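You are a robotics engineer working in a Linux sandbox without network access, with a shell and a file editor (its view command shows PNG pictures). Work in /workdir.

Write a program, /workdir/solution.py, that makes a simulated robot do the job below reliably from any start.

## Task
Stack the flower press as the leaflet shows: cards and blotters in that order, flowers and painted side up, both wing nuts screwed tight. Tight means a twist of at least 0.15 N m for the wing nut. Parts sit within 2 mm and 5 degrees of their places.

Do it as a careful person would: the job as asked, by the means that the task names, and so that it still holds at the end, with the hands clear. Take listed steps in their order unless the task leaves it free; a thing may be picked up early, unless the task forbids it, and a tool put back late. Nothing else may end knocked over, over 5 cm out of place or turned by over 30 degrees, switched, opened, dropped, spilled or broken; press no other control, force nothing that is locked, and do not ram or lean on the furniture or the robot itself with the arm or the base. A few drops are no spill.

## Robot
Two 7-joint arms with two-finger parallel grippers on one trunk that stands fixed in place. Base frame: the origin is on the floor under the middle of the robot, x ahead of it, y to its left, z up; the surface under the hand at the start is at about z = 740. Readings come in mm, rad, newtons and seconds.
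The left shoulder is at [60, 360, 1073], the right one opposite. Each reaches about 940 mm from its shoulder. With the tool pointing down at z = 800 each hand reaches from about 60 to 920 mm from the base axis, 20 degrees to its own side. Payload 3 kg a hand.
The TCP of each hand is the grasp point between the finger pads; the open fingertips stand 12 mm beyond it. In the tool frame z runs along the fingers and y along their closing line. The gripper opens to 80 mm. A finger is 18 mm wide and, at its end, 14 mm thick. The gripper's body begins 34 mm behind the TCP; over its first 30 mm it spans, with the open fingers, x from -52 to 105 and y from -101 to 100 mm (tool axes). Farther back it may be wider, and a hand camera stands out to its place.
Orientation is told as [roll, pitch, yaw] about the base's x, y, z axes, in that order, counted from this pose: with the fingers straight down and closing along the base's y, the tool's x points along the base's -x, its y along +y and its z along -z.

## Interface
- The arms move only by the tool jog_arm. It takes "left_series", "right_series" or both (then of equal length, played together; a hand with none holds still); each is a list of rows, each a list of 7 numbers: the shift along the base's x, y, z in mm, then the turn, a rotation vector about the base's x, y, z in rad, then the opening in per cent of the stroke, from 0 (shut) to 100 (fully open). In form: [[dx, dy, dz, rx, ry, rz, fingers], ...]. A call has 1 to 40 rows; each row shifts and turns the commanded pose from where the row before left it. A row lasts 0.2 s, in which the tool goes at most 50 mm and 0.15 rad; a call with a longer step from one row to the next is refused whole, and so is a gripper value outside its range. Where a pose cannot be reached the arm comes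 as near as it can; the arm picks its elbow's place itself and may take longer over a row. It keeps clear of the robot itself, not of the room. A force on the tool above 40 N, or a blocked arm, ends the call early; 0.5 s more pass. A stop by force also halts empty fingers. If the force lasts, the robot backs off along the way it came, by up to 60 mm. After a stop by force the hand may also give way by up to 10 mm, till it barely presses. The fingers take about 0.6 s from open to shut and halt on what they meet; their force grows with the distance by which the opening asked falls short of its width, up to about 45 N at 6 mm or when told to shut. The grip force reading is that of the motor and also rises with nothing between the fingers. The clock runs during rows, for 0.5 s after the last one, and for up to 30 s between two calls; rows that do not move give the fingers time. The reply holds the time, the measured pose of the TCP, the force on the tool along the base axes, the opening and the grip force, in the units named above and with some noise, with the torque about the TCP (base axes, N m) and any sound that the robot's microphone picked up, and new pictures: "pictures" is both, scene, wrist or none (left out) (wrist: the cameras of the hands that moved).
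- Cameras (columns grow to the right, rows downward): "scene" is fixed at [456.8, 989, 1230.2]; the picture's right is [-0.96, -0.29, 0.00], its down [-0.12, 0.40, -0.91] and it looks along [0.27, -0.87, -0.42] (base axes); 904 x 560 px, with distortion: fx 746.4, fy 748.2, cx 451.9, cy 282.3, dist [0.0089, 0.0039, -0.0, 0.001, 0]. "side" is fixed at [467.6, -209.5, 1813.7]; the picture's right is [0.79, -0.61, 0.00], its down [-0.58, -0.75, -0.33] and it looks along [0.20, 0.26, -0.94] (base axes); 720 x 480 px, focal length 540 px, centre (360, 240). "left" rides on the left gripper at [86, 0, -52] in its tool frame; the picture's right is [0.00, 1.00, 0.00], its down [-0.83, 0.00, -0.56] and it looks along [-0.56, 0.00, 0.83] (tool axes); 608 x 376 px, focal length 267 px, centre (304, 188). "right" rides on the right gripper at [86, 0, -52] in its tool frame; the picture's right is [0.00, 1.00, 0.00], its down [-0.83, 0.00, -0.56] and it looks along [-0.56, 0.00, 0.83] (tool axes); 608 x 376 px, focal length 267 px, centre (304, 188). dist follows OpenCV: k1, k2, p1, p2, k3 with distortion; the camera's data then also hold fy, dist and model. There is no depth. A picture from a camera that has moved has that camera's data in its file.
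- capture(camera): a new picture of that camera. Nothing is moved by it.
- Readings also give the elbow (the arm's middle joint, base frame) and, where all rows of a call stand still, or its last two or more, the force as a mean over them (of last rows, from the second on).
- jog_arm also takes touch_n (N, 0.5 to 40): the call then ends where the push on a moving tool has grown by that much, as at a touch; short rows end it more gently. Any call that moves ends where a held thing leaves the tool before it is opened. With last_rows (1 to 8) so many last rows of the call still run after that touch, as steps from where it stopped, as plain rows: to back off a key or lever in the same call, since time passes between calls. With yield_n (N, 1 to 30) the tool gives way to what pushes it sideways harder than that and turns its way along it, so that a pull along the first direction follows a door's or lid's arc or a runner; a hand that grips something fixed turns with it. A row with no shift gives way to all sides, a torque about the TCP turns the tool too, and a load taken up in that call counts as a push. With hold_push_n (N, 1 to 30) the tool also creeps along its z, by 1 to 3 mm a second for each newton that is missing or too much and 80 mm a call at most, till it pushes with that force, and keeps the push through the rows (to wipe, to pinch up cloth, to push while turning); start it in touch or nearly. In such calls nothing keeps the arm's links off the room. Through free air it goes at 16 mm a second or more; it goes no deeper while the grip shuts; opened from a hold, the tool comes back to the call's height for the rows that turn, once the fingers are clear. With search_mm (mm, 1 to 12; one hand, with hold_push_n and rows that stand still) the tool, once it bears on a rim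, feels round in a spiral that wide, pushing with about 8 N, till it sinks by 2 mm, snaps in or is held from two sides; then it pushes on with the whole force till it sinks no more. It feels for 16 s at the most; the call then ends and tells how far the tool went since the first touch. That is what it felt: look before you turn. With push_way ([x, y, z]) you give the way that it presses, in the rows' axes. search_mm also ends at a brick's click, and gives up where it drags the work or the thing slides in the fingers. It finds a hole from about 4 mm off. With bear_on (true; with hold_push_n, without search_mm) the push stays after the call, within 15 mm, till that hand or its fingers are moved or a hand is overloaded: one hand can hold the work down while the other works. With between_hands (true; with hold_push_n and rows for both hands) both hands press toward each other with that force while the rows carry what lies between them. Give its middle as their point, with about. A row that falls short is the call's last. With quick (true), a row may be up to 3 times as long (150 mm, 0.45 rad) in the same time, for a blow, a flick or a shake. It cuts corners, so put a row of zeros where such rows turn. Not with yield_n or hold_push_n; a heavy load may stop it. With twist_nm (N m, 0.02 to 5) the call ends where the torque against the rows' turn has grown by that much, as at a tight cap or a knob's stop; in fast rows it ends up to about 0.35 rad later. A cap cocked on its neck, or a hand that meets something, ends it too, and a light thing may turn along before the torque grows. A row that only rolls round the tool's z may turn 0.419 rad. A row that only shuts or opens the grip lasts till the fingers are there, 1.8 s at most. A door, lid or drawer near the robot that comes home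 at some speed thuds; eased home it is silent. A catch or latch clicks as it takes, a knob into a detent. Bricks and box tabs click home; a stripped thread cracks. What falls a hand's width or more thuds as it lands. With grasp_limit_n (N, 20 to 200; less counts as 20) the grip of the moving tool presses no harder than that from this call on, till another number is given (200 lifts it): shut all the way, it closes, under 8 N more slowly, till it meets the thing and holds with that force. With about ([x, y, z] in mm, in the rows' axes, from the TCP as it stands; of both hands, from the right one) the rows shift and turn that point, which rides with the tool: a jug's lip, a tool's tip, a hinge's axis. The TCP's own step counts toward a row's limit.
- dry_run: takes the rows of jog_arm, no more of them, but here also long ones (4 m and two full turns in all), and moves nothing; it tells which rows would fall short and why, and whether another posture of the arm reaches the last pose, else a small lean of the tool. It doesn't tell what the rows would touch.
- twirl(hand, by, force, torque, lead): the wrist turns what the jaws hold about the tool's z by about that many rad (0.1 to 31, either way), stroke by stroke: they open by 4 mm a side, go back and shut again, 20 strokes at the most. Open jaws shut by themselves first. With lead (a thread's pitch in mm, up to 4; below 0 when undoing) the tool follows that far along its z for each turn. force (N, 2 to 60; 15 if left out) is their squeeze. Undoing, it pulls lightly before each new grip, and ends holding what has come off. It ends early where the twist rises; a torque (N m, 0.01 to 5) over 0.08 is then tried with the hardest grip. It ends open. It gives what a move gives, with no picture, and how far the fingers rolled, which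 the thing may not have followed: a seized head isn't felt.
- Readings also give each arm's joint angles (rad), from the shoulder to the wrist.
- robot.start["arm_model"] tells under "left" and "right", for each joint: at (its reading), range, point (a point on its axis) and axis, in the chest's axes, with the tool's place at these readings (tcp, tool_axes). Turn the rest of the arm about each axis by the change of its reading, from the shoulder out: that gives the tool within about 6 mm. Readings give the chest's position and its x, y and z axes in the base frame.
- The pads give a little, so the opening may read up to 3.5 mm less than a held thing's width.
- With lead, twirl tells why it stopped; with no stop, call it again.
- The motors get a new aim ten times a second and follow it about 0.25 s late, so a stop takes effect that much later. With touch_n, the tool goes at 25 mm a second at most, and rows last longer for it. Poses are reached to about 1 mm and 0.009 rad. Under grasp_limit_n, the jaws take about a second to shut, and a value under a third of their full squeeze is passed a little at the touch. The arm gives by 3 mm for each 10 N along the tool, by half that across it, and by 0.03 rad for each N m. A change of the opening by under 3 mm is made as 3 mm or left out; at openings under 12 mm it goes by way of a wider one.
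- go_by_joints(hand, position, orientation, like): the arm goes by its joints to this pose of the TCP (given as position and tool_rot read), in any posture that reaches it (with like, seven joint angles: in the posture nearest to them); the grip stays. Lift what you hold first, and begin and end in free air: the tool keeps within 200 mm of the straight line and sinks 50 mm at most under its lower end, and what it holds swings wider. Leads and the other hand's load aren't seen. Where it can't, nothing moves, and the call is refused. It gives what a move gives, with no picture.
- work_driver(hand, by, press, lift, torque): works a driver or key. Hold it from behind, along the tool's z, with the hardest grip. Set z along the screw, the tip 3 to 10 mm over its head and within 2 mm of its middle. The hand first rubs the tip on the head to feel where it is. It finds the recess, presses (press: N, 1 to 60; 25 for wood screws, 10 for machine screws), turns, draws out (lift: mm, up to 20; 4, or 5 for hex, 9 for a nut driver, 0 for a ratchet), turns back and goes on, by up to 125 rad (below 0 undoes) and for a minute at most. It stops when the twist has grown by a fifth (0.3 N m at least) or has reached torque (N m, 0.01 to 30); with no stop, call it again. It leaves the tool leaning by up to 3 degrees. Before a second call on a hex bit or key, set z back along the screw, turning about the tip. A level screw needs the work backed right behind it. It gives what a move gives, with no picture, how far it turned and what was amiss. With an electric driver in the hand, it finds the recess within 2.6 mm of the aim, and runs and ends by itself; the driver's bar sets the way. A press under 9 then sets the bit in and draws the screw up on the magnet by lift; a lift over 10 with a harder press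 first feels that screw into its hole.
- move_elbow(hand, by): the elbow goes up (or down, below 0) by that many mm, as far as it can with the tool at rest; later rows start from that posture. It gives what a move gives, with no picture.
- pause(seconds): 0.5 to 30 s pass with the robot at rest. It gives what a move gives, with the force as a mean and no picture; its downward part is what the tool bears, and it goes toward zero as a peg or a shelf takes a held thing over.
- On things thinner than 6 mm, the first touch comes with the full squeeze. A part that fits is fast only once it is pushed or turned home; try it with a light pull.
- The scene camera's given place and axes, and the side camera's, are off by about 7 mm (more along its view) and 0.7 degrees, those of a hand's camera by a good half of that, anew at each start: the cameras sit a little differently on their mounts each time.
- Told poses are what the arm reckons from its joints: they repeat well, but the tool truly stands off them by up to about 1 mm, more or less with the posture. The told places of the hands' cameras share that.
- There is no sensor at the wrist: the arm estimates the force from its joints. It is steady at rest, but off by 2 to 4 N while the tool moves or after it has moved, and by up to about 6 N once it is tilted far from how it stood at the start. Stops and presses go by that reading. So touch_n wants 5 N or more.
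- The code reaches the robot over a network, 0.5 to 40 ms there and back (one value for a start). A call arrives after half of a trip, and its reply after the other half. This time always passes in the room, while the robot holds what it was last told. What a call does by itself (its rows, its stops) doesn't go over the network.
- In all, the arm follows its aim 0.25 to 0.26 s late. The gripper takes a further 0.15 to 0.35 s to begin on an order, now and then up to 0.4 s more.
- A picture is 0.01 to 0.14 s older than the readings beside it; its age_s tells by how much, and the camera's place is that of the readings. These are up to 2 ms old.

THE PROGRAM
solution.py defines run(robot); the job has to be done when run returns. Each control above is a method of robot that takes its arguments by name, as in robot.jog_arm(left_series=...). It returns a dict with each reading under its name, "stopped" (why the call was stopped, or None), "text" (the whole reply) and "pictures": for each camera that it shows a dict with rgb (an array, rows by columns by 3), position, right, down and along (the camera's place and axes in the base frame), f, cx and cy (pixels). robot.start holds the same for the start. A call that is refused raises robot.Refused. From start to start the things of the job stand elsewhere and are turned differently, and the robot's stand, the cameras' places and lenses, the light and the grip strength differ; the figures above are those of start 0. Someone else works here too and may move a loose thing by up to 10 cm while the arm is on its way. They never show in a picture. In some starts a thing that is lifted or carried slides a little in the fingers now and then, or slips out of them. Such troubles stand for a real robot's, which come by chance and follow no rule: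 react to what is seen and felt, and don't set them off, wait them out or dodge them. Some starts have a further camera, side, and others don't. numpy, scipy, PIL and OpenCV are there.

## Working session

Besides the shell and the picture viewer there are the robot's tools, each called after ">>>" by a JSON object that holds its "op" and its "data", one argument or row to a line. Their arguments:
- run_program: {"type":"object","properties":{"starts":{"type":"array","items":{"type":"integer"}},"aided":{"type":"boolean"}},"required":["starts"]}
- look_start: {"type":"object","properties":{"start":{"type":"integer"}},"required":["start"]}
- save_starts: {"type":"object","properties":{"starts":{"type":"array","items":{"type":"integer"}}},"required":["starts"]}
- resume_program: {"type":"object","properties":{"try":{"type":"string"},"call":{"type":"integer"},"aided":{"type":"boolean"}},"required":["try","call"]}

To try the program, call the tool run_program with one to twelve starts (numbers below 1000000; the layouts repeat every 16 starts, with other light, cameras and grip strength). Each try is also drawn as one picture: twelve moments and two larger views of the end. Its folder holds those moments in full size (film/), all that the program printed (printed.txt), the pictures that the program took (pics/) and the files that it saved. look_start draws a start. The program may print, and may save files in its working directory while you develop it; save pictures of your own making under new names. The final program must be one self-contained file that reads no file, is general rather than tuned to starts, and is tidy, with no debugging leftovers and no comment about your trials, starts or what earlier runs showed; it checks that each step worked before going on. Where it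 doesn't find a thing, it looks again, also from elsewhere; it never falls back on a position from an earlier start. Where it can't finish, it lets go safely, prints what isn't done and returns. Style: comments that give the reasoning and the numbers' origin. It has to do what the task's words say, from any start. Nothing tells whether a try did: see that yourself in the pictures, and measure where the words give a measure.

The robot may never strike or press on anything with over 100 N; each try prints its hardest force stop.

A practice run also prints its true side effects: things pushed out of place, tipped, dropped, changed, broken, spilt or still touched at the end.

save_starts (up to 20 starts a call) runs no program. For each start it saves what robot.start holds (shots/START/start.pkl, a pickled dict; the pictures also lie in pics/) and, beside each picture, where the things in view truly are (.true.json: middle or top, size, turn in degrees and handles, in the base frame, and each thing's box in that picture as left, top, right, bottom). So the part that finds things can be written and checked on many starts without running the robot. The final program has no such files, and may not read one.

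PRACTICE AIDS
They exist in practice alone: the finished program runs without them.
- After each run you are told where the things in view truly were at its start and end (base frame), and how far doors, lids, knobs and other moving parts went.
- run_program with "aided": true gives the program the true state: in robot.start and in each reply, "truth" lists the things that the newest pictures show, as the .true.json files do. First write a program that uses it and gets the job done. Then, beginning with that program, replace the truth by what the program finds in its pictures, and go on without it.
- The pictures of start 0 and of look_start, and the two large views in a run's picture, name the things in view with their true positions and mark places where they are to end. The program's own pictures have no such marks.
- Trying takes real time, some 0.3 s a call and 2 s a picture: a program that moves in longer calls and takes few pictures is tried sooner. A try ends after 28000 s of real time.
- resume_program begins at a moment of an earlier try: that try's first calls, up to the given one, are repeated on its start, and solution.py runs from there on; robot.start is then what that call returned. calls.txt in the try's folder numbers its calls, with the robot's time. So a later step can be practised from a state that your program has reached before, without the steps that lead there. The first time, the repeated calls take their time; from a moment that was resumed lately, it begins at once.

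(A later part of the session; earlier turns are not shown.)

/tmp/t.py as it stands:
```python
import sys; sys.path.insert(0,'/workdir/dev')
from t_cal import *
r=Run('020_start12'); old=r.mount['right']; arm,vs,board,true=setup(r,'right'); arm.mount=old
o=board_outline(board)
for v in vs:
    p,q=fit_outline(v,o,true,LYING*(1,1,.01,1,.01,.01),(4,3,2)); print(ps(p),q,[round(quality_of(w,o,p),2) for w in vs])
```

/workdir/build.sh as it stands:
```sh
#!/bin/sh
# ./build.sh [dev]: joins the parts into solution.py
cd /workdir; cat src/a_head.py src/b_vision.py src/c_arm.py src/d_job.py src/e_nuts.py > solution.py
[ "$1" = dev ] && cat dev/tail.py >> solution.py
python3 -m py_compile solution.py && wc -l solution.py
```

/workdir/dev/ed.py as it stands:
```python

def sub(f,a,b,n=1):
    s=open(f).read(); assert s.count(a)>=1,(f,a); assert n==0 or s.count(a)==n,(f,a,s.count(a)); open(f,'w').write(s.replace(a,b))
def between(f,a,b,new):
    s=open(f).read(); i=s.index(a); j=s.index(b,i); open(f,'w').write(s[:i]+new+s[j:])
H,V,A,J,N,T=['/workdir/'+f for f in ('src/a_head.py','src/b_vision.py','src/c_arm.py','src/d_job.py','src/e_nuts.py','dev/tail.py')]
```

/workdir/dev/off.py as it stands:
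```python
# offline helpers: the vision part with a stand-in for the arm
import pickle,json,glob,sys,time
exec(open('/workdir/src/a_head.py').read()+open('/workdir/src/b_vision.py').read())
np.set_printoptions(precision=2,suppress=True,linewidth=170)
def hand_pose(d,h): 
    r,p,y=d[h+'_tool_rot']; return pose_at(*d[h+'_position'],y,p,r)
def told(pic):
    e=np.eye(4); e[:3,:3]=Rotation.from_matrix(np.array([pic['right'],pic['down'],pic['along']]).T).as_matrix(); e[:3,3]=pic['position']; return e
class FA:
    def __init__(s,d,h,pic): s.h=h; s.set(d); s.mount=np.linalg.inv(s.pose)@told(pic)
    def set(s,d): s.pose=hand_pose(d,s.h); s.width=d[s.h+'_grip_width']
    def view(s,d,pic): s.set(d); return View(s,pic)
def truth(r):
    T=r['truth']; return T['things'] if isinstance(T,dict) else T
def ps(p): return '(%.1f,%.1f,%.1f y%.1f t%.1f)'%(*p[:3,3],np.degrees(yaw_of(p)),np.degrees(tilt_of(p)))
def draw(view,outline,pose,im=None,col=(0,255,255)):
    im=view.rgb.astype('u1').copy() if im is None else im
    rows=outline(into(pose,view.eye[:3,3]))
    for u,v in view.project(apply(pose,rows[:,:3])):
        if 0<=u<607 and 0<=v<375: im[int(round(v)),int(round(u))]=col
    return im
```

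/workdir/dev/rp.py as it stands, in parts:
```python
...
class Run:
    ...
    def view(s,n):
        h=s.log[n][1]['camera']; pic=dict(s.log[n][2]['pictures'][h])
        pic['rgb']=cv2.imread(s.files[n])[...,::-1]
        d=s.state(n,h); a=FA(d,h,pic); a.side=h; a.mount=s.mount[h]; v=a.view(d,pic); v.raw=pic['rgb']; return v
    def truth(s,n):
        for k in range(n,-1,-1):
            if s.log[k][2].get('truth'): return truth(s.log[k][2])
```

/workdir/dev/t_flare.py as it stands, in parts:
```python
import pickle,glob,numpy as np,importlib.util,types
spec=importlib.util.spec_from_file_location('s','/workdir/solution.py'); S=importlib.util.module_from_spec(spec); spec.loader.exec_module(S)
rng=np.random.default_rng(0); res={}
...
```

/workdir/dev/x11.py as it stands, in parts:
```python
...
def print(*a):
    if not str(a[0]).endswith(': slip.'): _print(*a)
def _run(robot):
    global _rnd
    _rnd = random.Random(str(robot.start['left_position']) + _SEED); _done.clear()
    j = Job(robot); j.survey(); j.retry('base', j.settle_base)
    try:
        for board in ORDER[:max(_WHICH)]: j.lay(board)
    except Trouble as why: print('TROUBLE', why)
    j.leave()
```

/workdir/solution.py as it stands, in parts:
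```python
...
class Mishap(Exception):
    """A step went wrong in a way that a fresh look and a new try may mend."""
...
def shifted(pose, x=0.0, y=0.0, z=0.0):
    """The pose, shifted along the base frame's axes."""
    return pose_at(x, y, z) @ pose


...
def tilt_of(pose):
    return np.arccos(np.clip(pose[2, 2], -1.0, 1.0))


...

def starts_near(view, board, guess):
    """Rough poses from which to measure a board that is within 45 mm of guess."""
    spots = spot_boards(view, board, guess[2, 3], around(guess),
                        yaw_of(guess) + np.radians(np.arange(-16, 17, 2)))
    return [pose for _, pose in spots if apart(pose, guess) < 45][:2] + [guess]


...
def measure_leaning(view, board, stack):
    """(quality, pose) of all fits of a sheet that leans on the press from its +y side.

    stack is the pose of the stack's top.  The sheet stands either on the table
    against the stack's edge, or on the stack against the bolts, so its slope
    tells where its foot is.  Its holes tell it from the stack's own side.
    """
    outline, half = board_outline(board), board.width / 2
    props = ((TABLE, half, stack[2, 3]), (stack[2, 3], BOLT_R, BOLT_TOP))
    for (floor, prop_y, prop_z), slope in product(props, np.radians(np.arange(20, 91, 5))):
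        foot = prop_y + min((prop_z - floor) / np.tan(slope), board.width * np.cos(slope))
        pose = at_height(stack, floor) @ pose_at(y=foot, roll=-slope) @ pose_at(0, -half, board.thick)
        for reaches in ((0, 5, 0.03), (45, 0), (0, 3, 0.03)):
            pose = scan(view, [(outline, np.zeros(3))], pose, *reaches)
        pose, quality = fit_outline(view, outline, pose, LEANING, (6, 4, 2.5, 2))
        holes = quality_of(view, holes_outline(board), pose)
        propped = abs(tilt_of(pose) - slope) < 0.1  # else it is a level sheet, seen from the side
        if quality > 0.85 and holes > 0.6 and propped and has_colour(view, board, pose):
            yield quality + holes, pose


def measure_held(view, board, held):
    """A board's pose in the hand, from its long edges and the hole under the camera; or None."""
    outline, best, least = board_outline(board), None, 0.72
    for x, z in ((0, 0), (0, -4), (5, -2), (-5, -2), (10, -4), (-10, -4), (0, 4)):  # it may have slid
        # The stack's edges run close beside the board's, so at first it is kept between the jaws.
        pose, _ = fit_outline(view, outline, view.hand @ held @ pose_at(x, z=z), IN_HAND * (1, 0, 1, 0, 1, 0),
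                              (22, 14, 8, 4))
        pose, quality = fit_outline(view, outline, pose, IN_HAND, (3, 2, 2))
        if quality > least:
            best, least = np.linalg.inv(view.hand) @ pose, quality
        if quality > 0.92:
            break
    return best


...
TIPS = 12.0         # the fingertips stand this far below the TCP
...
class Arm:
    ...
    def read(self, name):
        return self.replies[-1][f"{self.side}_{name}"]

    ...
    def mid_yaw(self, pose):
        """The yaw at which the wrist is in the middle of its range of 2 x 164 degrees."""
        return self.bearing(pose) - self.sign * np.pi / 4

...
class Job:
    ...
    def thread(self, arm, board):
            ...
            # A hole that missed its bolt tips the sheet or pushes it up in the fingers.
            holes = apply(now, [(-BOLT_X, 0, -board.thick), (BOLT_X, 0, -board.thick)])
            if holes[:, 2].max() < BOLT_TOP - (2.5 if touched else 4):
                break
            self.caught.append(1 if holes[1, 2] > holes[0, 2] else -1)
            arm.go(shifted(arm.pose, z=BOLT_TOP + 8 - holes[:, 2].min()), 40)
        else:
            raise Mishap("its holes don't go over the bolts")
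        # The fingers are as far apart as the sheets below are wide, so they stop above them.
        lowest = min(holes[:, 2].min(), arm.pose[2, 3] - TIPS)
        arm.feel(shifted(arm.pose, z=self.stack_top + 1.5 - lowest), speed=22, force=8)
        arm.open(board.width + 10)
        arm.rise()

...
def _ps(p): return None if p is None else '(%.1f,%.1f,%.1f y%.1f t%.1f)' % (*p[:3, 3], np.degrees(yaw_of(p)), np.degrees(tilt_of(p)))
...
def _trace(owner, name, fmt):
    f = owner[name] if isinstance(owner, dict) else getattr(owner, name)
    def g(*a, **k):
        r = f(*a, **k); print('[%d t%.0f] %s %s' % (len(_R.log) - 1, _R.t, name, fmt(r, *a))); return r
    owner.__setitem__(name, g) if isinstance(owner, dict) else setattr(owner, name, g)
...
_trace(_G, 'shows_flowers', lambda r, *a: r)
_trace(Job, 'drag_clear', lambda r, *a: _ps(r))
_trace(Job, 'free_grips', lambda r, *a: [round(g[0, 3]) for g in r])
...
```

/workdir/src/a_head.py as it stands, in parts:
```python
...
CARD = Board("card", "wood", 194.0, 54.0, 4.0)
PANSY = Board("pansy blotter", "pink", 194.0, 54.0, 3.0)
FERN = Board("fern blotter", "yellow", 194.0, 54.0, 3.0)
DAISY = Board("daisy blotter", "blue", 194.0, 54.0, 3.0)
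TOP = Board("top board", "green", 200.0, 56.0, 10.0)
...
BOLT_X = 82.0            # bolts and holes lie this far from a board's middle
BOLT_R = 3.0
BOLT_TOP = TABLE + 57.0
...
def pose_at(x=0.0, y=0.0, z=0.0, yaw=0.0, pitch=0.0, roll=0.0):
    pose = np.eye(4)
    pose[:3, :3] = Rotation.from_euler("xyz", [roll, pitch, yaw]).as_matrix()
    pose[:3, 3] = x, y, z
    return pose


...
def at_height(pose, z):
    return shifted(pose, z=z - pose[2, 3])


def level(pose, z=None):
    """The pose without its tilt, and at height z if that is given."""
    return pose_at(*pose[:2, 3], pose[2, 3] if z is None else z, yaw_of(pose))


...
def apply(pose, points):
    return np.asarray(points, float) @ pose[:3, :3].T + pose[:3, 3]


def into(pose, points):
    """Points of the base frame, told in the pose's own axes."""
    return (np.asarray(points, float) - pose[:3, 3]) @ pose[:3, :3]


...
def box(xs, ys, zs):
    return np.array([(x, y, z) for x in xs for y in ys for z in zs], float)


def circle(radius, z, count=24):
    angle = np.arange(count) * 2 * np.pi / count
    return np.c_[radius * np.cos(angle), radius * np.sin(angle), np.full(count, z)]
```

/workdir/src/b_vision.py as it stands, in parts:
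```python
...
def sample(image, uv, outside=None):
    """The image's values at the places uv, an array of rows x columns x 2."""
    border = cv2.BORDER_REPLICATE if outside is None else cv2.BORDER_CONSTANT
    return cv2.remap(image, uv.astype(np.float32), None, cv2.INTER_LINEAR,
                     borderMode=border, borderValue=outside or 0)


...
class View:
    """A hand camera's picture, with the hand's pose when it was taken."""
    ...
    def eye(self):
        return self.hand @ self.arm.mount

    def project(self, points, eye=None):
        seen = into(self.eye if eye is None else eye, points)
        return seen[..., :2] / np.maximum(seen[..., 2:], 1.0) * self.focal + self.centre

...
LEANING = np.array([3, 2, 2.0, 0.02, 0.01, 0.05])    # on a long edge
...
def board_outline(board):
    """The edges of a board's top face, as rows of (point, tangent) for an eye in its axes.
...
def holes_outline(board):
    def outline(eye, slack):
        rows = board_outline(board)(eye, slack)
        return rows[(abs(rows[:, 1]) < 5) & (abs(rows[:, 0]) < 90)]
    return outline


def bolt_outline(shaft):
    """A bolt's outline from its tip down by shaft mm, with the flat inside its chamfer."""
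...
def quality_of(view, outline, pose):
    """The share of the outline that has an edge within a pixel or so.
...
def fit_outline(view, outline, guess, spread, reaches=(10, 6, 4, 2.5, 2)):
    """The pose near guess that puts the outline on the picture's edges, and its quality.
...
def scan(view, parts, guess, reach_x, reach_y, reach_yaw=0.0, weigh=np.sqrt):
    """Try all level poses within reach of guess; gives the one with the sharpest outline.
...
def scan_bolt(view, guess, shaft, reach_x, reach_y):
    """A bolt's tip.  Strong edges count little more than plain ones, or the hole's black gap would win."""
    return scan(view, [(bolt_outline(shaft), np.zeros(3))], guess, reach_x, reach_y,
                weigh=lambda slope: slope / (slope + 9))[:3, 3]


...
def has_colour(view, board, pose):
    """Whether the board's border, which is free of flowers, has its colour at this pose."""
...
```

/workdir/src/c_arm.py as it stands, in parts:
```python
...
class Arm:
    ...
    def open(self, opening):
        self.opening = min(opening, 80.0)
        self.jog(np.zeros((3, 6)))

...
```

View /workdir/dev/m.png

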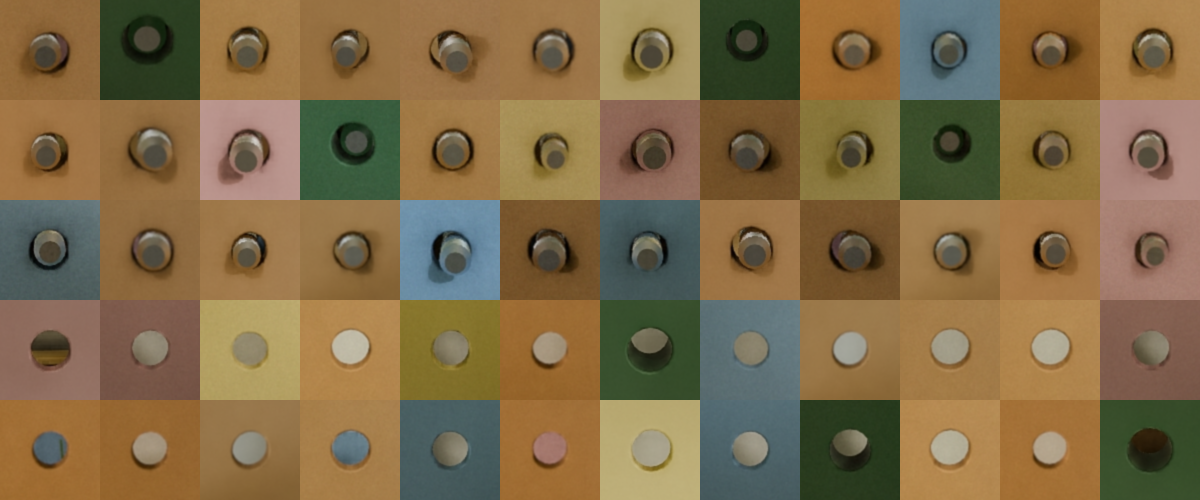

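```bash
cd /workdir/dev && cat > t_tip2.py <<'E'
from off import *
B={b.name:b for b in (CARD,PANSY,FERN,DAISY,TOP)}
D=pickle.load(open('tips.pkl','rb'))
class A: pass
def mk(d):
    v=View.__new__(View); v.arm=A(); v.arm.mount=d['mount']; v.hand=d['hand']; v.focal=d['focal']; v.centre=d['centre']; v.rgb=d['rgb']; v.__dict__['clear']=np.ones((120,120),np.float32); return v
def score(v,hole):
    rim=circle(1.0,0.0)
    tips=apply(hole,box(np.linspace(-1.2,1.2,13),np.linspace(-1.2,1.2,13),(0,)))[:,None]
    inner,outer=(np.log(sample(v.rgb,v.project(tips+r*rim))+4) for r in (1.55,2.35))
    mid=np.log(sample(v.rgb,v.project(tips))+4)
    step=np.linalg.norm(outer-inner,axis=2); flat=np.linalg.norm(inner-mid,axis=2)
    return (np.percentile(step,35,axis=1)-np.percentile(flat,80,axis=1)).max()
S=[]
for d in D:
    v=mk(d); hole=level(d['now']@pose_at(-BOLT_X),BOLT_TOP)
    t=scan_bolt(v,hole,3,1.2,1.2)
    flat=lambda eye,slack=0: bolt_outline(3)(eye)[:24]
    S.append((d['ok'],quality_of(v,flat,pose_at(*t)),score(v,hole)))
S=np.array(S)
for k in(1,2):
    print(k,'pos',np.sort(S[S[:,0]==1,k])[:12],np.median(S[S[:,0]==1,k]),'neg',np.sort(S[S[:,0]==0,k])[-12:])
o=np.argsort(S[:,2]); P=[i for i in o if S[i,0]][:12]; Q=[i for i in o if not S[i,0]][-12:]
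cv2.imwrite('m.png',np.vstack([np.hstack([D[i]['rgb'].astype('u1')[10:110,10:110,::-1] for i in r]) for r in (P,Q)]))
E
python3 t_tip2.py
```

```text
1 pos [0.29 0.42 0.42 0.46 0.54 0.54 0.71 0.75 0.83 0.83 0.83 0.83] 1.0 neg [0.42 0.42 0.42 0.46 0.46 0.54 0.54 0.54 0.54 0.54 0.54 0.58]
2 pos [0.27 0.28 0.29 0.29 0.3  0.3  0.3  0.31 0.31 0.31 0.32 0.32] 0.4508715867996216 neg [0.01 0.01 0.02 0.02 0.03 0.03 0.03 0.03 0.04 0.11 0.33 0.34]
```

View /workdir/dev/m.png

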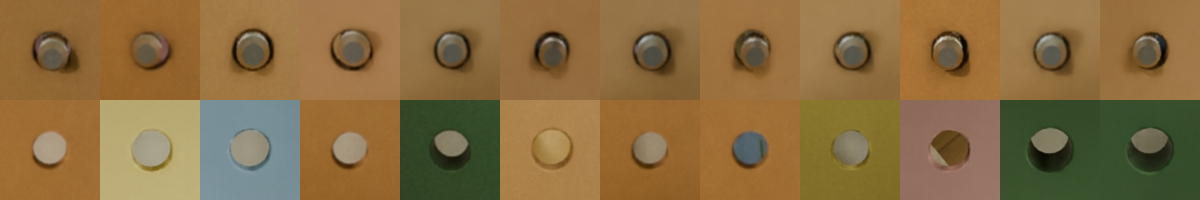

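```bash
cd /workdir/dev && for p in 10 15 20; do sed "s/np.percentile(step,35/np.percentile(step,$p/" t_tip2.py > /tmp/t.py; PYTHONPATH=. python3 /tmp/t.py | tail -1; done
cat > t_lean2.py <<'E'
from rp import *
R=Run('060_start10'); v=R.view(133); T=R.truth(133)
b=[t for t in T if 'base' in t['name']][0]; print(b['centre'],b['yaw'],[(t['centre'],t['yaw'],t['tilt']) for t in T if 'pansy' in t['name']])
for yaw in (0,np.pi):
  stack=pose_at(*b['centre'][:2],756,np.radians(b['yaw'])+yaw); board=PANSY
  if into(stack,v.eye[:3,3])[1]<0: continue
  outline, half = board_outline(board), board.width / 2
  for (floor, prop_y, prop_z), slope in product(((756,BOLT_R,BOLT_TOP),), np.radians(np.arange(50, 81, 5))):
        foot = prop_y + min((prop_z - floor) / np.tan(slope), board.width * np.cos(slope))
        pose = at_height(stack, floor) @ pose_at(y=foot, roll=-slope) @ pose_at(0, -half, board.thick)
        for reaches in ((0, 5, 0.03), (45, 0), (0, 3, 0.03)):
            pose = scan(v, [(outline, np.zeros(3))], pose, *reaches)
        pose, quality = fit_outline(v, outline, pose, LEANING, (6, 4, 2.5, 2))
        border = apply(pose, box(np.linspace(-90, 90, 19), (4 - board.width / 2, board.width / 2 - 4), (0,)))
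        print(round(np.degrees(slope)),ps(pose),'q%.2f h%.2f'%(quality,quality_of(v, holes_outline(board), pose)),has_colour(v,board,pose),np.median(sample(v.tone,v.project(border)[None])[0],0))
E
python3 t_lean2.py
```

```text
[670.0, 72.0, 768.0] 145.0 [([685.0, 76.0, 781.0], -35.0, 65)]
50 (703.1,81.2,769.0 y-35.7 t57.2) q0.45 h0.83 False [ 0.06  0.05 -0.44]
55 (690.1,75.4,786.0 y-35.2 t61.2) q0.73 h0.72 False [ 0.3   0.12 -0.69]
60 (685.8,76.3,781.8 y-35.3 t64.9) q0.97 h0.96 False [ 0.29  0.07 -0.6 ]
65 (685.8,76.3,781.6 y-35.2 t64.8) q0.97 h0.96 False [ 0.29  0.07 -0.6 ]
70 (685.5,76.3,781.1 y-35.1 t64.7) q0.97 h0.96 False [ 0.29  0.07 -0.59]
75 (678.5,80.5,777.0 y-35.6 t63.8) q0.85 h0.60 False [ 0.29  0.07 -0.6 ]
80 (660.3,87.8,793.2 y-36.3 t77.2) q0.51 h0.80 False [ 0.27  0.03 -0.54]Traceback (most recent call last):
  File "/tmp/t.py", line 1, in <module>
    from off import *
  File "/workdir/dev/off.py", line 3, in <module>
    exec(open('/workdir/src/a_head.py').read()+open('/workdir/src/b_vision.py').read())
    ~~~~^^^^^^^^^^^^^^^^^^^^^^^^^^^^^^^^^^^^^^^^^^^^^^^^^^^^^^^^^^^^^^^^^^^^^^^^^^^^^^^
  File "<string>", line 19, in <module>
ModuleNotFoundError: No module named 'cv2'
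Traceback (most recent call last):
  File "/tmp/t.py", line 1, in <module>
    from off import *
  File "/workdir/dev/off.py", line 3, in <module>
    exec(open('/workdir/src/a_head.py').read()+open('/workdir/src/b_vision.py').read())
    ~~~~^^^^^^^^^^^^^^^^^^^^^^^^^^^^^^^^^^^^^^^^^^^^^^^^^^^^^^^^^^^^^^^^^^^^^^^^^^^^^^^
  File "<string>", line 19, in <module>
ModuleNotFoundError: No module named 'cv2'
Traceback (most recent call last):
  File "/tmp/t.py", line 1, in <module>
    from off import *
  File "/workdir/dev/off.py", line 3, in <module>
    exec(open('/workdir/src/a_head.py').read()+open('/workdir/src/b_vision.py').read())
    ~~~~^^^^^^^^^^^^^^^^^^^^^^^^^^^^^^^^^^^^^^^^^^^^^^^^^^^^^^^^^^^^^^^^^^^^^^^^^^^^^^^
  File "<string>", line 19, in <module>
ModuleNotFoundError: No module named 'cv2'
```

```bash
cd /workdir/dev && for p in 10 15 20; do sed "s/np.percentile(step,35/np.percentile(step,$p/" t_tip2.py > t_tmp.py; python3 t_tmp.py | tail -1; done; rm t_tmp.py; sed -n '/def drag_clear/,/return shifted(flat/p' ../src/d_job.py
```

```text
2 pos [0.14 0.17 0.17 0.19 0.19 0.2  0.2  0.2  0.2  0.2  0.21 0.21] 0.3589417040348053 neg [-0.   -0.   -0.   -0.   -0.   -0.   -0.    0.    0.    0.    0.    0.01]
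2 pos [0.2  0.2  0.21 0.22 0.22 0.23 0.23 0.24 0.24 0.25 0.25 0.26] 0.3878006935119629 neg [-0.   -0.   -0.    0.    0.    0.    0.    0.    0.    0.01  0.01  0.01]
2 pos [0.23 0.23 0.24 0.24 0.25 0.25 0.25 0.26 0.26 0.27 0.27 0.29] 0.40428799390792847 neg [-0.    0.    0.    0.    0.01  0.01  0.01  0.01  0.01  0.01  0.01  0.01]
    def drag_clear(self, arm, board, pose):
        """Draw a fallen sheet away from what it leans on, with the shut fingertips on top of it.

        They bear on the upper edge of a leaning sheet; lower down they would
        only jam its foot and slide off.  Gives where it should then lie.
        """
        view = self.look_down(arm, pose[0, 3] - 90, pose[1, 3])
        room_at = self.free_room([view], apply(pose, box((-105, 105), (-35, 35), (0, -board.thick))))
        flat = level(pose, TABLE + board.thick)
        rim = apply(flat, box(np.linspace(-97, 97, 9), (-27, 27), (0,)))[:, None]

        def merit(way):
            """In mm: the room afterward and the way downhill, less for things met or a lack of reach."""
            blocked = np.mean([room_at(rim + share * way) == 0 for share in (0.25, 0.5, 0.75, 1)])
            return (np.minimum(room_at(rim + way), 25).mean() + way @ pose[:3, 2] - 100 * blocked
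                    - max(arm.stretch(shifted(flat, *way)) + 15 - REACH, 0))

        way = max(circle(50, 0), key=merit)
        uphill = np.interp(pose[2, 1], (-0.2, 0.2), (-18, 18))
        turns = np.radians((0, 30, -30, 60, -60, 90, -90, 130, -130))
        for along, turn in product((0, 40, -40, 70, -70), turns):
            start = pose_at(*apply(pose, (along, uphill, 0)) + (0, 0, TIPS), arm.mid_yaw(pose) + turn)
            low = at_height(start, flat[2, 3] + TIPS)
            if all(arm.reaches(hand) and self.hand_fits(hand)
                   for hand in (start, shifted(low, *way / 2), shifted(low, *way))):
                break
        else:
            raise Mishap(f"there is no room to get at the {board.name}")
        arm.opening = 0.0
        self.travel(arm, at_height(start, TRAVEL_Z))
        arm.go(shifted(start, z=18), 80)
        arm.feel(shifted(low, z=-2))
        arm.jog([(*way / 20, 0, 0, 0)] * 20, hold_push_n=6)
        arm.rise()
        return shifted(flat, *way)
```

```bash
cd /workdir && cat > /tmp/e.py <<'E'
exec(open('/workdir/dev/ed.py').read())
sub(V, '''def starts_near(''', '''def shows_bolt(view, sheet):
    """Whether a bolt's tip is seen in the nearer hole of a sheet that has been lowered over it.

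    The tip's flat is a plain disc of 1.95 mm radius.  The logarithm of the
    colour steps by over 0.2 round it, and by under 0.02 in an empty hole.
    """
    play = np.linspace(-1.2, 1.2, 13)
    tips = apply(level(sheet @ pose_at(-BOLT_X), BOLT_TOP), box(play, play, (0,)))[:, None]
    middle, inside, outside = (np.log(sample(view.rgb, view.project(tips + circle(radius, 0.0))) + 4)
                               for radius in (0.0, 1.55, 2.35))
    step, rough = np.linalg.norm([outside - inside, inside - middle], axis=3)
    return (np.percentile(step, 20, axis=1) - np.percentile(rough, 80, axis=1)).max() > 0.08


def starts_near(''')
between(V, '''        holes = quality_of(view, holes_outline(board), pose)
        propped''', '''

def measure_held''', '''        # In the shade the colour may be off; then the outline and the holes must fit all the better.
        score = quality + quality_of(view, holes_outline(board), pose) + 0.3 * has_colour(view, board, pose)
        propped = abs(tilt_of(pose) - slope) < 0.1  # else it is a level sheet, seen from the side
        if quality > 0.85 and score > 1.82 and propped:
            yield score, pose
''')
sub(V, '"""(quality, pose) of all fits of a sheet', '"""(score, pose) of all fits of a sheet')
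sub(J, '''        # The fingers are as far apart as the sheets''', '''        if not shows_bolt(view, now):
            raise Mishap("the press is not where it was")
        # The fingers are as far apart as the sheets''')
between(J, '''        turns = np.radians((0, 30, -30, 60, -60, 90, -90, 130, -130))''', '''            low = at_height(start''', '''        turns = np.radians(sorted(range(-150, 151, 15), key=abs))
        # Beside a low stack the hand may have to lean, which lifts its camera's side over the bolts.
        for along, lean, turn in product((0, 40, -40, 70, -70), (0, 0.4), turns):
            start = pose_at(*apply(pose, (along, uphill, 0)) + (0, 0, TIPS), arm.mid_yaw(pose) + turn, lean)
''')
sub(J, "* 20, hold_push_n=6)", "* 20, hold_push_n=7, push_way=[0, 0, -1])")
sub(T, "_trace(Job, 'drag_clear', lambda r, *a: _ps(r))", "_trace(Job, 'drag_clear', lambda r, j, arm, *a: '%s lean %.1f' % (_ps(r), tilt_of(arm.pose)))")
E
python3 /tmp/e.py && ./build.sh && awk 'length>110{print FILENAME": "FNR": "length}' src/*.py
cat > dev/x13.py <<'E'

# once in a while the sheet is brought to a wrong place, as if the press had been moved
_t1 = Job.thread; _fooled = set()
def _t2(j, arm, board):
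    k = len(j.stack)
    if k in _FOOL and (id(j), k) not in _fooled:
        _fooled.add((id(j), k)); d, a = _rnd.uniform(10, 100), _rnd.uniform(0, 6.28)
        j.press = shifted(j.press, d * np.cos(a) * 0.5, d * np.sin(a)) @ pose_at(yaw=_rnd.uniform(-.1, .1)); print('FOOL', len(_R.log) - 1, k, round(d))
    return _t1(j, arm, board)
Job.thread = _t2
E
./build.sh dev && cat dev/x11.py dev/x13.py >> solution.py && echo "_SEED='a'; _WHICH=(1,2,3,4,5); _FOOL=(); _SHARE=lambda r: 1" >> solution.py && python3 - <<'E'
s=open('/workdir/solution.py').read()
s=s.replace("_WHICH=(1,2,3,4,5); _FOOL=()","_WHICH=(1,2,3,4); _FOOL=(5,6)").replace("ORDER[:max(_WHICH)]","ORDER[:max(_WHICH + _FOOL)]")
open('/workdir/solution.py','w').write(s)
s=open('/workdir/dev/x11.py').read().replace("ORDER[:max(_WHICH)]","ORDER[:max(_WHICH + _FOOL)]"); open('/workdir/dev/x11.py','w').write(s)
E
python3 -m py_compile solution.py
```

```text
1919 solution.py
1990 solution.py
```

>>> {"op": "run_program", "data": {
  "starts": [0,4,6,10,15],
  "aided": true
}}

```text
start 0: the program ran to its end; ended at 807 s after 525 calls; force stops 1, the hardest at 40 N; side effects: none; picture: runs/062_start0/film.png
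truly, at the start (base frame, mm): press base middle [632.0, 134.0, 768.0], turned -67.0 degrees; press card middle [595.0, 379.0, 756.0], turned -79.0 degrees; pansy blotter middle [713.0, -140.0, 755.0], turned -84.0 degrees; press card middle [679.0, 398.0, 756.0], turned -78.0 degrees; fern blotter middle [541.0, -152.0, 755.0], turned -85.0 degrees; press card middle [763.0, 416.0, 756.0], turned -77.0 degrees; daisy blotter middle [627.0, -146.0, 755.0], turned -87.0 degrees; press card middle [847.0, 435.0, 756.0], turned -76.0 degrees; top board middle [799.0, -134.0, 759.0], turned -86.0 degrees; wing nut middle [737.0, 39.0, 750.0], turned 9.0 degrees; wing nut middle [788.0, 105.0, 750.0], turned -30.0 degrees; drying rest middle [670.0, -143.0, 747.0], turned -86.0 degrees; drying rest middle [721.0, 407.0, 747.0], turned -77.0 degrees
truly, at the end (base frame, mm): press base middle [639.0, 113.0, 768.0], turned -68.0 degrees; press card middle [639.0, 112.0, 754.0], turned -68.0 degrees; pansy blotter middle [638.0, 113.0, 757.0], turned -68.0 degrees; press card middle [638.0, 113.0, 761.0], turned -68.0 degrees; fern blotter middle [639.0, 113.0, 764.0], turned -68.0 degrees; press card middle [639.0, 113.0, 768.0], turned -68.0 degrees; daisy blotter middle [640.0, 113.0, 771.0], turned -68.0 degrees; press card middle [847.0, 435.0, 756.0], turned -76.0 degrees; top board middle [800.0, -134.0, 759.0], turned -86.0 degrees; wing nut middle [777.0, 50.0, 750.0], turned 12.0 degrees; wing nut middle [788.0, 105.0, 750.0], turned -30.0 degrees; drying rest middle [721.0, 407.0, 747.0], turned -77.0 degrees; drying rest middle [671.0, -143.0, 747.0], turned -86.0 degrees
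DROP 48 1 card s1.0 d2 at [-12.0, -45.0] z750 yaw -2 tilt 165
Trying again to lay the card: the fingers missed the card.
DROP 131 2 pansy s1.0 d-26 at [-13.0, -34.0] z754 yaw -1 tilt 27
Trying again to lay the pansy blotter: the left arm can't get there.
DROP 245 3 card s1.0 d1 at [20.0, -1.0] z784 yaw -0 tilt 14
Trying again to lay the card: the fingers missed the card.
Trying again to lay the card: the fingers missed the card.
DROP 325 4 fern  s1.0 d4 at [1.0, 2.0] z783 yaw -2 tilt 11
Trying again to lay the fern blotter: the fingers missed the fern blotter.
FOOL 393 5 99
Trying again to lay the card: the press is not where it was.
FOOL 446 6 76
Trying again to lay the daisy blotter: its holes don't go over the bolts.
END t=807 calls=526

start 4: the program ran to its end; ended at 556 s after 331 calls; force stops 0; side effects: none; picture: runs/062_start4/film.png
truly, at the start (base frame, mm): press base middle [703.0, 131.0, 768.0], turned -69.0 degrees; press card middle [633.0, 431.0, 756.0], turned -103.0 degrees; pansy blotter middle [812.0, -190.0, 755.0], turned -99.0 degrees; press card middle [718.0, 414.0, 756.0], turned -102.0 degrees; fern blotter middle [643.0, -158.0, 755.0], turned -100.0 degrees; press card middle [802.0, 398.0, 756.0], turned -101.0 degrees; daisy blotter middle [727.0, -174.0, 755.0], turned -102.0 degrees; press card middle [886.0, 381.0, 756.0], turned -100.0 degrees; top board middle [896.0, -207.0, 759.0], turned -101.0 degrees; wing nut middle [573.0, 117.0, 750.0], turned -22.0 degrees; wing nut middle [662.0, -11.0, 750.0], turned 54.0 degrees; drying rest middle [769.0, -182.0, 747.0], turned -101.0 degrees; drying rest middle [760.0, 406.0, 747.0], turned -101.0 degrees
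truly, at the end (base frame, mm): press base middle [638.0, 139.0, 768.0], turned -66.0 degrees; press card middle [638.0, 140.0, 754.0], turned -66.0 degrees; pansy blotter middle [638.0, 138.0, 757.0], turned 114.0 degrees; press card middle [638.0, 139.0, 761.0], turned -66.0 degrees; fern blotter middle [684.0, 153.0, 754.0], turned -66.0 degrees; press card middle [802.0, 398.0, 756.0], turned -101.0 degrees; daisy blotter middle [727.0, -174.0, 755.0], turned -102.0 degrees; press card middle [886.0, 381.0, 756.0], turned -100.0 degrees; top board middle [896.0, -207.0, 759.0], turned -101.0 degrees; wing nut middle [573.0, 117.0, 750.0], turned -22.0 degrees; wing nut middle [662.0, -11.0, 750.0], turned 54.0 degrees; drying rest middle [760.0, 406.0, 747.0], turned -101.0 degrees
DROP 63 1 card s1.0 d1 at [-6.0, -47.0] z749 yaw 0 tilt 164
DROP 134 2 pansy s1.0 d8 at [12.0, 10.0] z782 yaw -0 tilt 68
Trying again to lay the pansy blotter: it hangs askew in the fingers.
DROP 210 3 card s1.0 d7 at [-0.0, 0.0] z754 yaw -1 tilt 180
DROP 279 4 fern  s1.0 d-16 at [-5.0, -48.0] z754 yaw 0 tilt 28
Trying again to lay the fern blotter: there is no room to get at the fern blotter.
Trying again to lay the fern blotter: there is no room to get at the fern blotter.
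Trying again to lay the fern blotter: there is no room to get at the fern blotter.
Trying again to lay the fern blotter: there is no room to get at the fern blotter.
Trying again to lay the fern blotter: there is no room to get at the fern blotter.
Trying again to lay the fern blotter: there is no room to get at the fern blotter.
TROUBLE could not lay the fern blotter
END t=556 calls=332

start 6: the program ran to its end; ended at 676 s after 449 calls; force stops 1, the hardest at 40 N; side effects: none; picture: runs/062_start6/film.png
truly, at the start (base frame, mm): press base middle [556.0, 189.0, 768.0], turned -78.0 degrees; press card middle [530.0, 418.0, 756.0], turned -81.0 degrees; pansy blotter middle [766.0, -108.0, 755.0], turned -90.0 degrees; press card middle [615.0, 433.0, 756.0], turned -80.0 degrees; fern blotter middle [594.0, -103.0, 755.0], turned -91.0 degrees; press card middle [699.0, 449.0, 756.0], turned -79.0 degrees; daisy blotter middle [680.0, -106.0, 755.0], turned -93.0 degrees; press card middle [784.0, 465.0, 756.0], turned -78.0 degrees; top board middle [852.0, -111.0, 759.0], turned -92.0 degrees; wing nut middle [702.0, 295.0, 750.0], turned -141.0 degrees; wing nut middle [693.0, 159.0, 750.0], turned -120.0 degrees; drying rest middle [657.0, 441.0, 747.0], turned -79.0 degrees; drying rest middle [723.0, -107.0, 747.0], turned -92.0 degrees
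truly, at the end (base frame, mm): press base middle [558.0, 189.0, 768.0], turned -79.0 degrees; press card middle [558.0, 188.0, 754.0], turned 101.0 degrees; pansy blotter middle [557.0, 188.0, 757.0], turned -79.0 degrees; press card middle [557.0, 188.0, 761.0], turned -79.0 degrees; fern blotter middle [558.0, 189.0, 764.0], turned -79.0 degrees; press card middle [558.0, 189.0, 768.0], turned -79.0 degrees; daisy blotter middle [558.0, 189.0, 771.0], turned -79.0 degrees; press card middle [784.0, 465.0, 756.0], turned -78.0 degrees; top board middle [852.0, -111.0, 759.0], turned -92.0 degrees; wing nut middle [702.0, 295.0, 750.0], turned -141.0 degrees; wing nut middle [693.0, 159.0, 750.0], turned -121.0 degrees; drying rest middle [657.0, 441.0, 747.0], turned -79.0 degrees
DROP 48 1 card s1.0 d-2 at [-16.0, 15.0] z777 yaw 0 tilt 62
DROP 103 2 pansy s1.0 d-27 at [-21.0, -39.0] z753 yaw 0 tilt 25
Trying again to lay the pansy blotter: the fingers missed the pansy blotter.
DROP 219 3 card s1.0 d-1 at [-4.0, 1.0] z799 yaw 4 tilt 0
DROP 273 4 fern  s1.0 d-1 at [8.0, -0.0] z798 yaw 4 tilt 0
FOOL 326 5 59
Trying again to lay the card: it hangs askew in the fingers.
FOOL 389 6 46
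Trying again to lay the daisy blotter: it hangs askew in the fingers.
END t=676 calls=450

start 10: the program ran to its end; ended at 779 s after 497 calls; force stops 0; side effects: none; picture: runs/062_start10/film.png
truly, at the start (base frame, mm): press base middle [718.0, 78.0, 768.0], turned 150.0 degrees; press card middle [577.0, 293.0, 756.0], turned -91.0 degrees; pansy blotter middle [724.0, -235.0, 755.0], turned -75.0 degrees; press card middle [663.0, 294.0, 756.0], turned -90.0 degrees; fern blotter middle [557.0, -275.0, 755.0], turned -75.0 degrees; press card middle [749.0, 295.0, 756.0], turned -89.0 degrees; daisy blotter middle [641.0, -255.0, 755.0], turned -77.0 degrees; press card middle [835.0, 296.0, 756.0], turned -88.0 degrees; top board middle [808.0, -214.0, 759.0], turned -76.0 degrees; wing nut middle [627.0, -91.0, 750.0], turned -64.0 degrees; wing nut middle [547.0, -54.0, 750.0], turned 97.0 degrees; drying rest middle [706.0, 294.0, 747.0], turned -89.0 degrees; drying rest middle [683.0, -245.0, 747.0], turned -76.0 degrees
truly, at the end (base frame, mm): press base middle [671.0, 78.0, 768.0], turned 149.0 degrees; press card middle [672.0, 77.0, 754.0], turned 149.0 degrees; pansy blotter middle [672.0, 77.0, 757.0], turned -31.0 degrees; press card middle [672.0, 78.0, 761.0], turned -31.0 degrees; fern blotter middle [671.0, 78.0, 764.0], turned -31.0 degrees; press card middle [672.0, 78.0, 768.0], turned -31.0 degrees; daisy blotter middle [671.0, 78.0, 771.0], turned -31.0 degrees; press card middle [835.0, 296.0, 756.0], turned -88.0 degrees; top board middle [808.0, -214.0, 759.0], turned -76.0 degrees; wing nut middle [627.0, -91.0, 750.0], turned -64.0 degrees; wing nut middle [547.0, -54.0, 750.0], turned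 97.0 degrees; drying rest middle [706.0, 294.0, 747.0], turned -89.0 degrees
Trying again to base: it slipped out of the fingers.
DROP 75 1 card s1.0 d-3 at [-4.0, 11.0] z779 yaw 1 tilt 75
DROP 134 2 pansy s1.0 d-11 at [-9.0, -12.0] z781 yaw -0 tilt 65
DROP 192 3 card s1.0 d-23 at [14.0, 37.0] z755 yaw -0 tilt 30
Trying again to lay the card: the fingers missed the card.
Trying again to lay the card: it slipped out of the fingers.
DROP 297 4 fern  s1.0 d10 at [3.0, 34.0] z758 yaw 1 tilt 39
FOOL 375 5 86
Trying again to lay the card: its holes don't go over the bolts.
FOOL 456 6 60
Trying again to lay the daisy blotter: the press is not where it was.
END t=779 calls=498

start 15: the program ran to its end; ended at 1075 s after 627 calls; force stops 0; side effects: none; picture: runs/062_start15/film.png
truly, at the start (base frame, mm): press base middle [749.0, -27.0, 768.0], turned -2.0 degrees; press card middle [507.0, 256.0, 756.0], turned -92.0 degrees; pansy blotter middle [722.0, -259.0, 755.0], turned -80.0 degrees; press card middle [593.0, 254.0, 756.0], turned -91.0 degrees; fern blotter middle [552.0, -285.0, 755.0], turned -80.0 degrees; press card middle [679.0, 253.0, 756.0], turned -90.0 degrees; daisy blotter middle [637.0, -272.0, 755.0], turned -82.0 degrees; press card middle [765.0, 251.0, 756.0], turned -89.0 degrees; top board middle [807.0, -246.0, 759.0], turned -81.0 degrees; wing nut middle [836.0, 126.0, 750.0], turned 58.0 degrees; wing nut middle [581.0, 22.0, 750.0], turned 34.0 degrees; drying rest middle [680.0, -266.0, 747.0], turned -81.0 degrees; drying rest middle [636.0, 253.0, 747.0], turned -91.0 degrees
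truly, at the end (base frame, mm): press base middle [669.0, -57.0, 768.0], turned -2.0 degrees; press card middle [669.0, -58.0, 754.0], turned -2.0 degrees; pansy blotter middle [669.0, -58.0, 757.0], turned 178.0 degrees; press card middle [668.0, -58.0, 761.0], turned -2.0 degrees; fern blotter middle [669.0, -57.0, 764.0], turned 178.0 degrees; press card middle [669.0, -57.0, 768.0], turned -2.0 degrees; daisy blotter middle [669.0, -57.0, 771.0], turned 178.0 degrees; press card middle [765.0, 251.0, 756.0], turned -89.0 degrees; top board middle [807.0, -246.0, 759.0], turned -81.0 degrees; wing nut middle [836.0, 126.0, 750.0], turned 58.0 degrees; wing nut middle [612.0, 84.0, 750.0], turned -21.0 degrees; drying rest middle [636.0, 253.0, 747.0], turned -91.0 degrees; drying rest middle [680.0, -266.0, 747.0], turned -81.0 degrees
Trying again to base: it slipped out of the fingers.
DROP 79 1 card s1.0 d-0 at [11.0, -1.0] z799 yaw 3 tilt 0
DROP 133 2 pansy s1.0 d1 at [-8.0, 0.0] z798 yaw 1 tilt 0
DROP 191 3 card s1.0 d8 at [17.0, -39.0] z755 yaw 0 tilt 30
Trying again to lay the card: the card can't be got at.
Trying again to lay the card: the card can't be got at.
Trying again to lay the card: the card can't be got at.
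Trying again to lay the card: the fingers missed the card.
DROP 445 4 fern  s1.0 d13 at [16.0, -43.0] z755 yaw -0 tilt 31
FOOL 530 5 55
Trying again to lay the card: the press is not where it was.
FOOL 586 6 93
Trying again to lay the daisy blotter: the press is not where it was.
END t=1075 calls=628
```

```bash
cd /workdir; grep -A8 "DROP 279" runs/062_start4/trace.txt | cut -c1-120; echo; grep -A75 "DROP 191" runs/062_start15/trace.txt | grep -v "measure_board\|free_grips \[\]" | cut -c1-110 | head -36; python3 - <<'E'
import pickle
for r in ('062_start0','062_start6'):
    L=pickle.load(open('runs/%s/log.pkl'%r,'rb'))
    print(r,[(n,[k for k in l[1] if 'series' not in k]) for n,l in enumerate(L) if l[2].get('stopped') and 'limit at 40' in l[2]['stopped']])
E
```

```text
DROP 279 4 fern  s1.0 d-16 at [-5.0, -48.0] z754 yaw 0 tilt 28
[283 t435] measure_stack right fern blotter None
[287 t444] find_leaning (684.1,153.5,754.7 y-66.4 t28.5) [ -5. -48. -42.]
Trying again to lay the fern blotter: there is no room to get at the fern blotter.
[291 t457] measure_stack right fern blotter None
[295 t465] find_leaning (684.5,153.2,754.8 y-66.4 t28.5) [ -5. -48. -42.]
Trying again to lay the fern blotter: there is no room to get at the fern blotter.
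[299 t478] measure_stack right fern blotter None
[303 t486] find_leaning (684.4,153.5,754.6 y-66.4 t28.6) [ -5. -48. -42.]

DROP 191 3 card s1.0 d8 at [17.0, -39.0] z755 yaw 0 tilt 30
[195 t324] measure_stack left card None
[199 t330] find_leaning (653.3,-16.2,756.9 y-2.1 t29.5) [ 17. -40. -40.]
[207 t349] drag_clear (653.3,33.8,744.0 y-2.1 t0.0) lean 0.0
[219 t370] drag_clear (603.9,24.7,744.0 y-1.8 t0.0) lean 0.0
[231 t391] drag_clear (562.3,24.1,744.0 y-1.1 t0.0) lean 0.0
[243 t411] drag_clear (620.6,23.1,744.0 y-0.1 t0.0) lean 0.0
[252 t429] drag_clear (569.4,22.7,744.0 y-0.4 t0.0) lean 0.0
Trying again to lay the card: the card can't be got at.
[264 t449] drag_clear (626.2,22.1,744.0 y0.6 t0.0) lean 0.0
[268 t459] find_leaning False
[278 t481] drag_clear (575.0,21.7,744.0 y0.5 t0.0) lean 0.0
[287 t499] drag_clear (628.5,20.7,744.0 y1.5 t0.0) lean 0.0
[291 t508] find_leaning False
[301 t531] drag_clear (577.6,20.7,744.0 y1.3 t0.0) lean 0.0
[310 t549] drag_clear (633.2,20.1,744.0 y2.1 t0.0) lean 0.0
Trying again to lay the card: the card can't be got at.
[315 t560] find_leaning False
[325 t583] drag_clear (582.3,19.6,744.0 y2.2 t0.0) lean 0.0
[335 t602] drag_clear (634.6,32.2,744.0 y3.1 t0.0) lean 0.0
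[345 t621] drag_clear (581.1,30.2,744.0 y1.6 t0.0) lean 0.0
[354 t639] drag_clear (634.5,29.6,744.0 y2.7 t0.0) lean 0.0
[363 t657] drag_clear (681.5,28.5,744.0 y3.0 t0.0) lean 0.0
Trying again to lay the card: the card can't be got at.
[368 t668] find_leaning False
[378 t690] drag_clear (728.7,28.0,744.0 y2.9 t0.0) lean 0.0
[382 t694] free_grips [-45]
Trying again to lay the card: the fingers missed the card.
[389 t708] free_grips [-45]
[397 t724] drag_clear (672.8,39.2,744.0 y4.8 t0.0) lean 0.0
[399 t726] free_grips [-13, -45]
[411 t748] measure_stack left pansy blotter (668.3,-56.9,758.8 y-1.9 t0.0)
[419 t762] measure_held (12.9,-0.1,-2.9 y-0.1 t0.7) was (13.0,-0.0,-2.9 y-0.2 t0.4)
[431 t775] measure_stack left card (668.8,-56.9,762.8 y-1.9 t0.0)
[432 t775] STEP lay the fern blotter
[435 t782] measure_stack right card (668.8,-56.5,762.8 y-1.8 t0.0)
062_start0 [(146, ['hold_push_n', 'push_way'])]
062_start6 [(138, ['grasp_limit_n'])]
```

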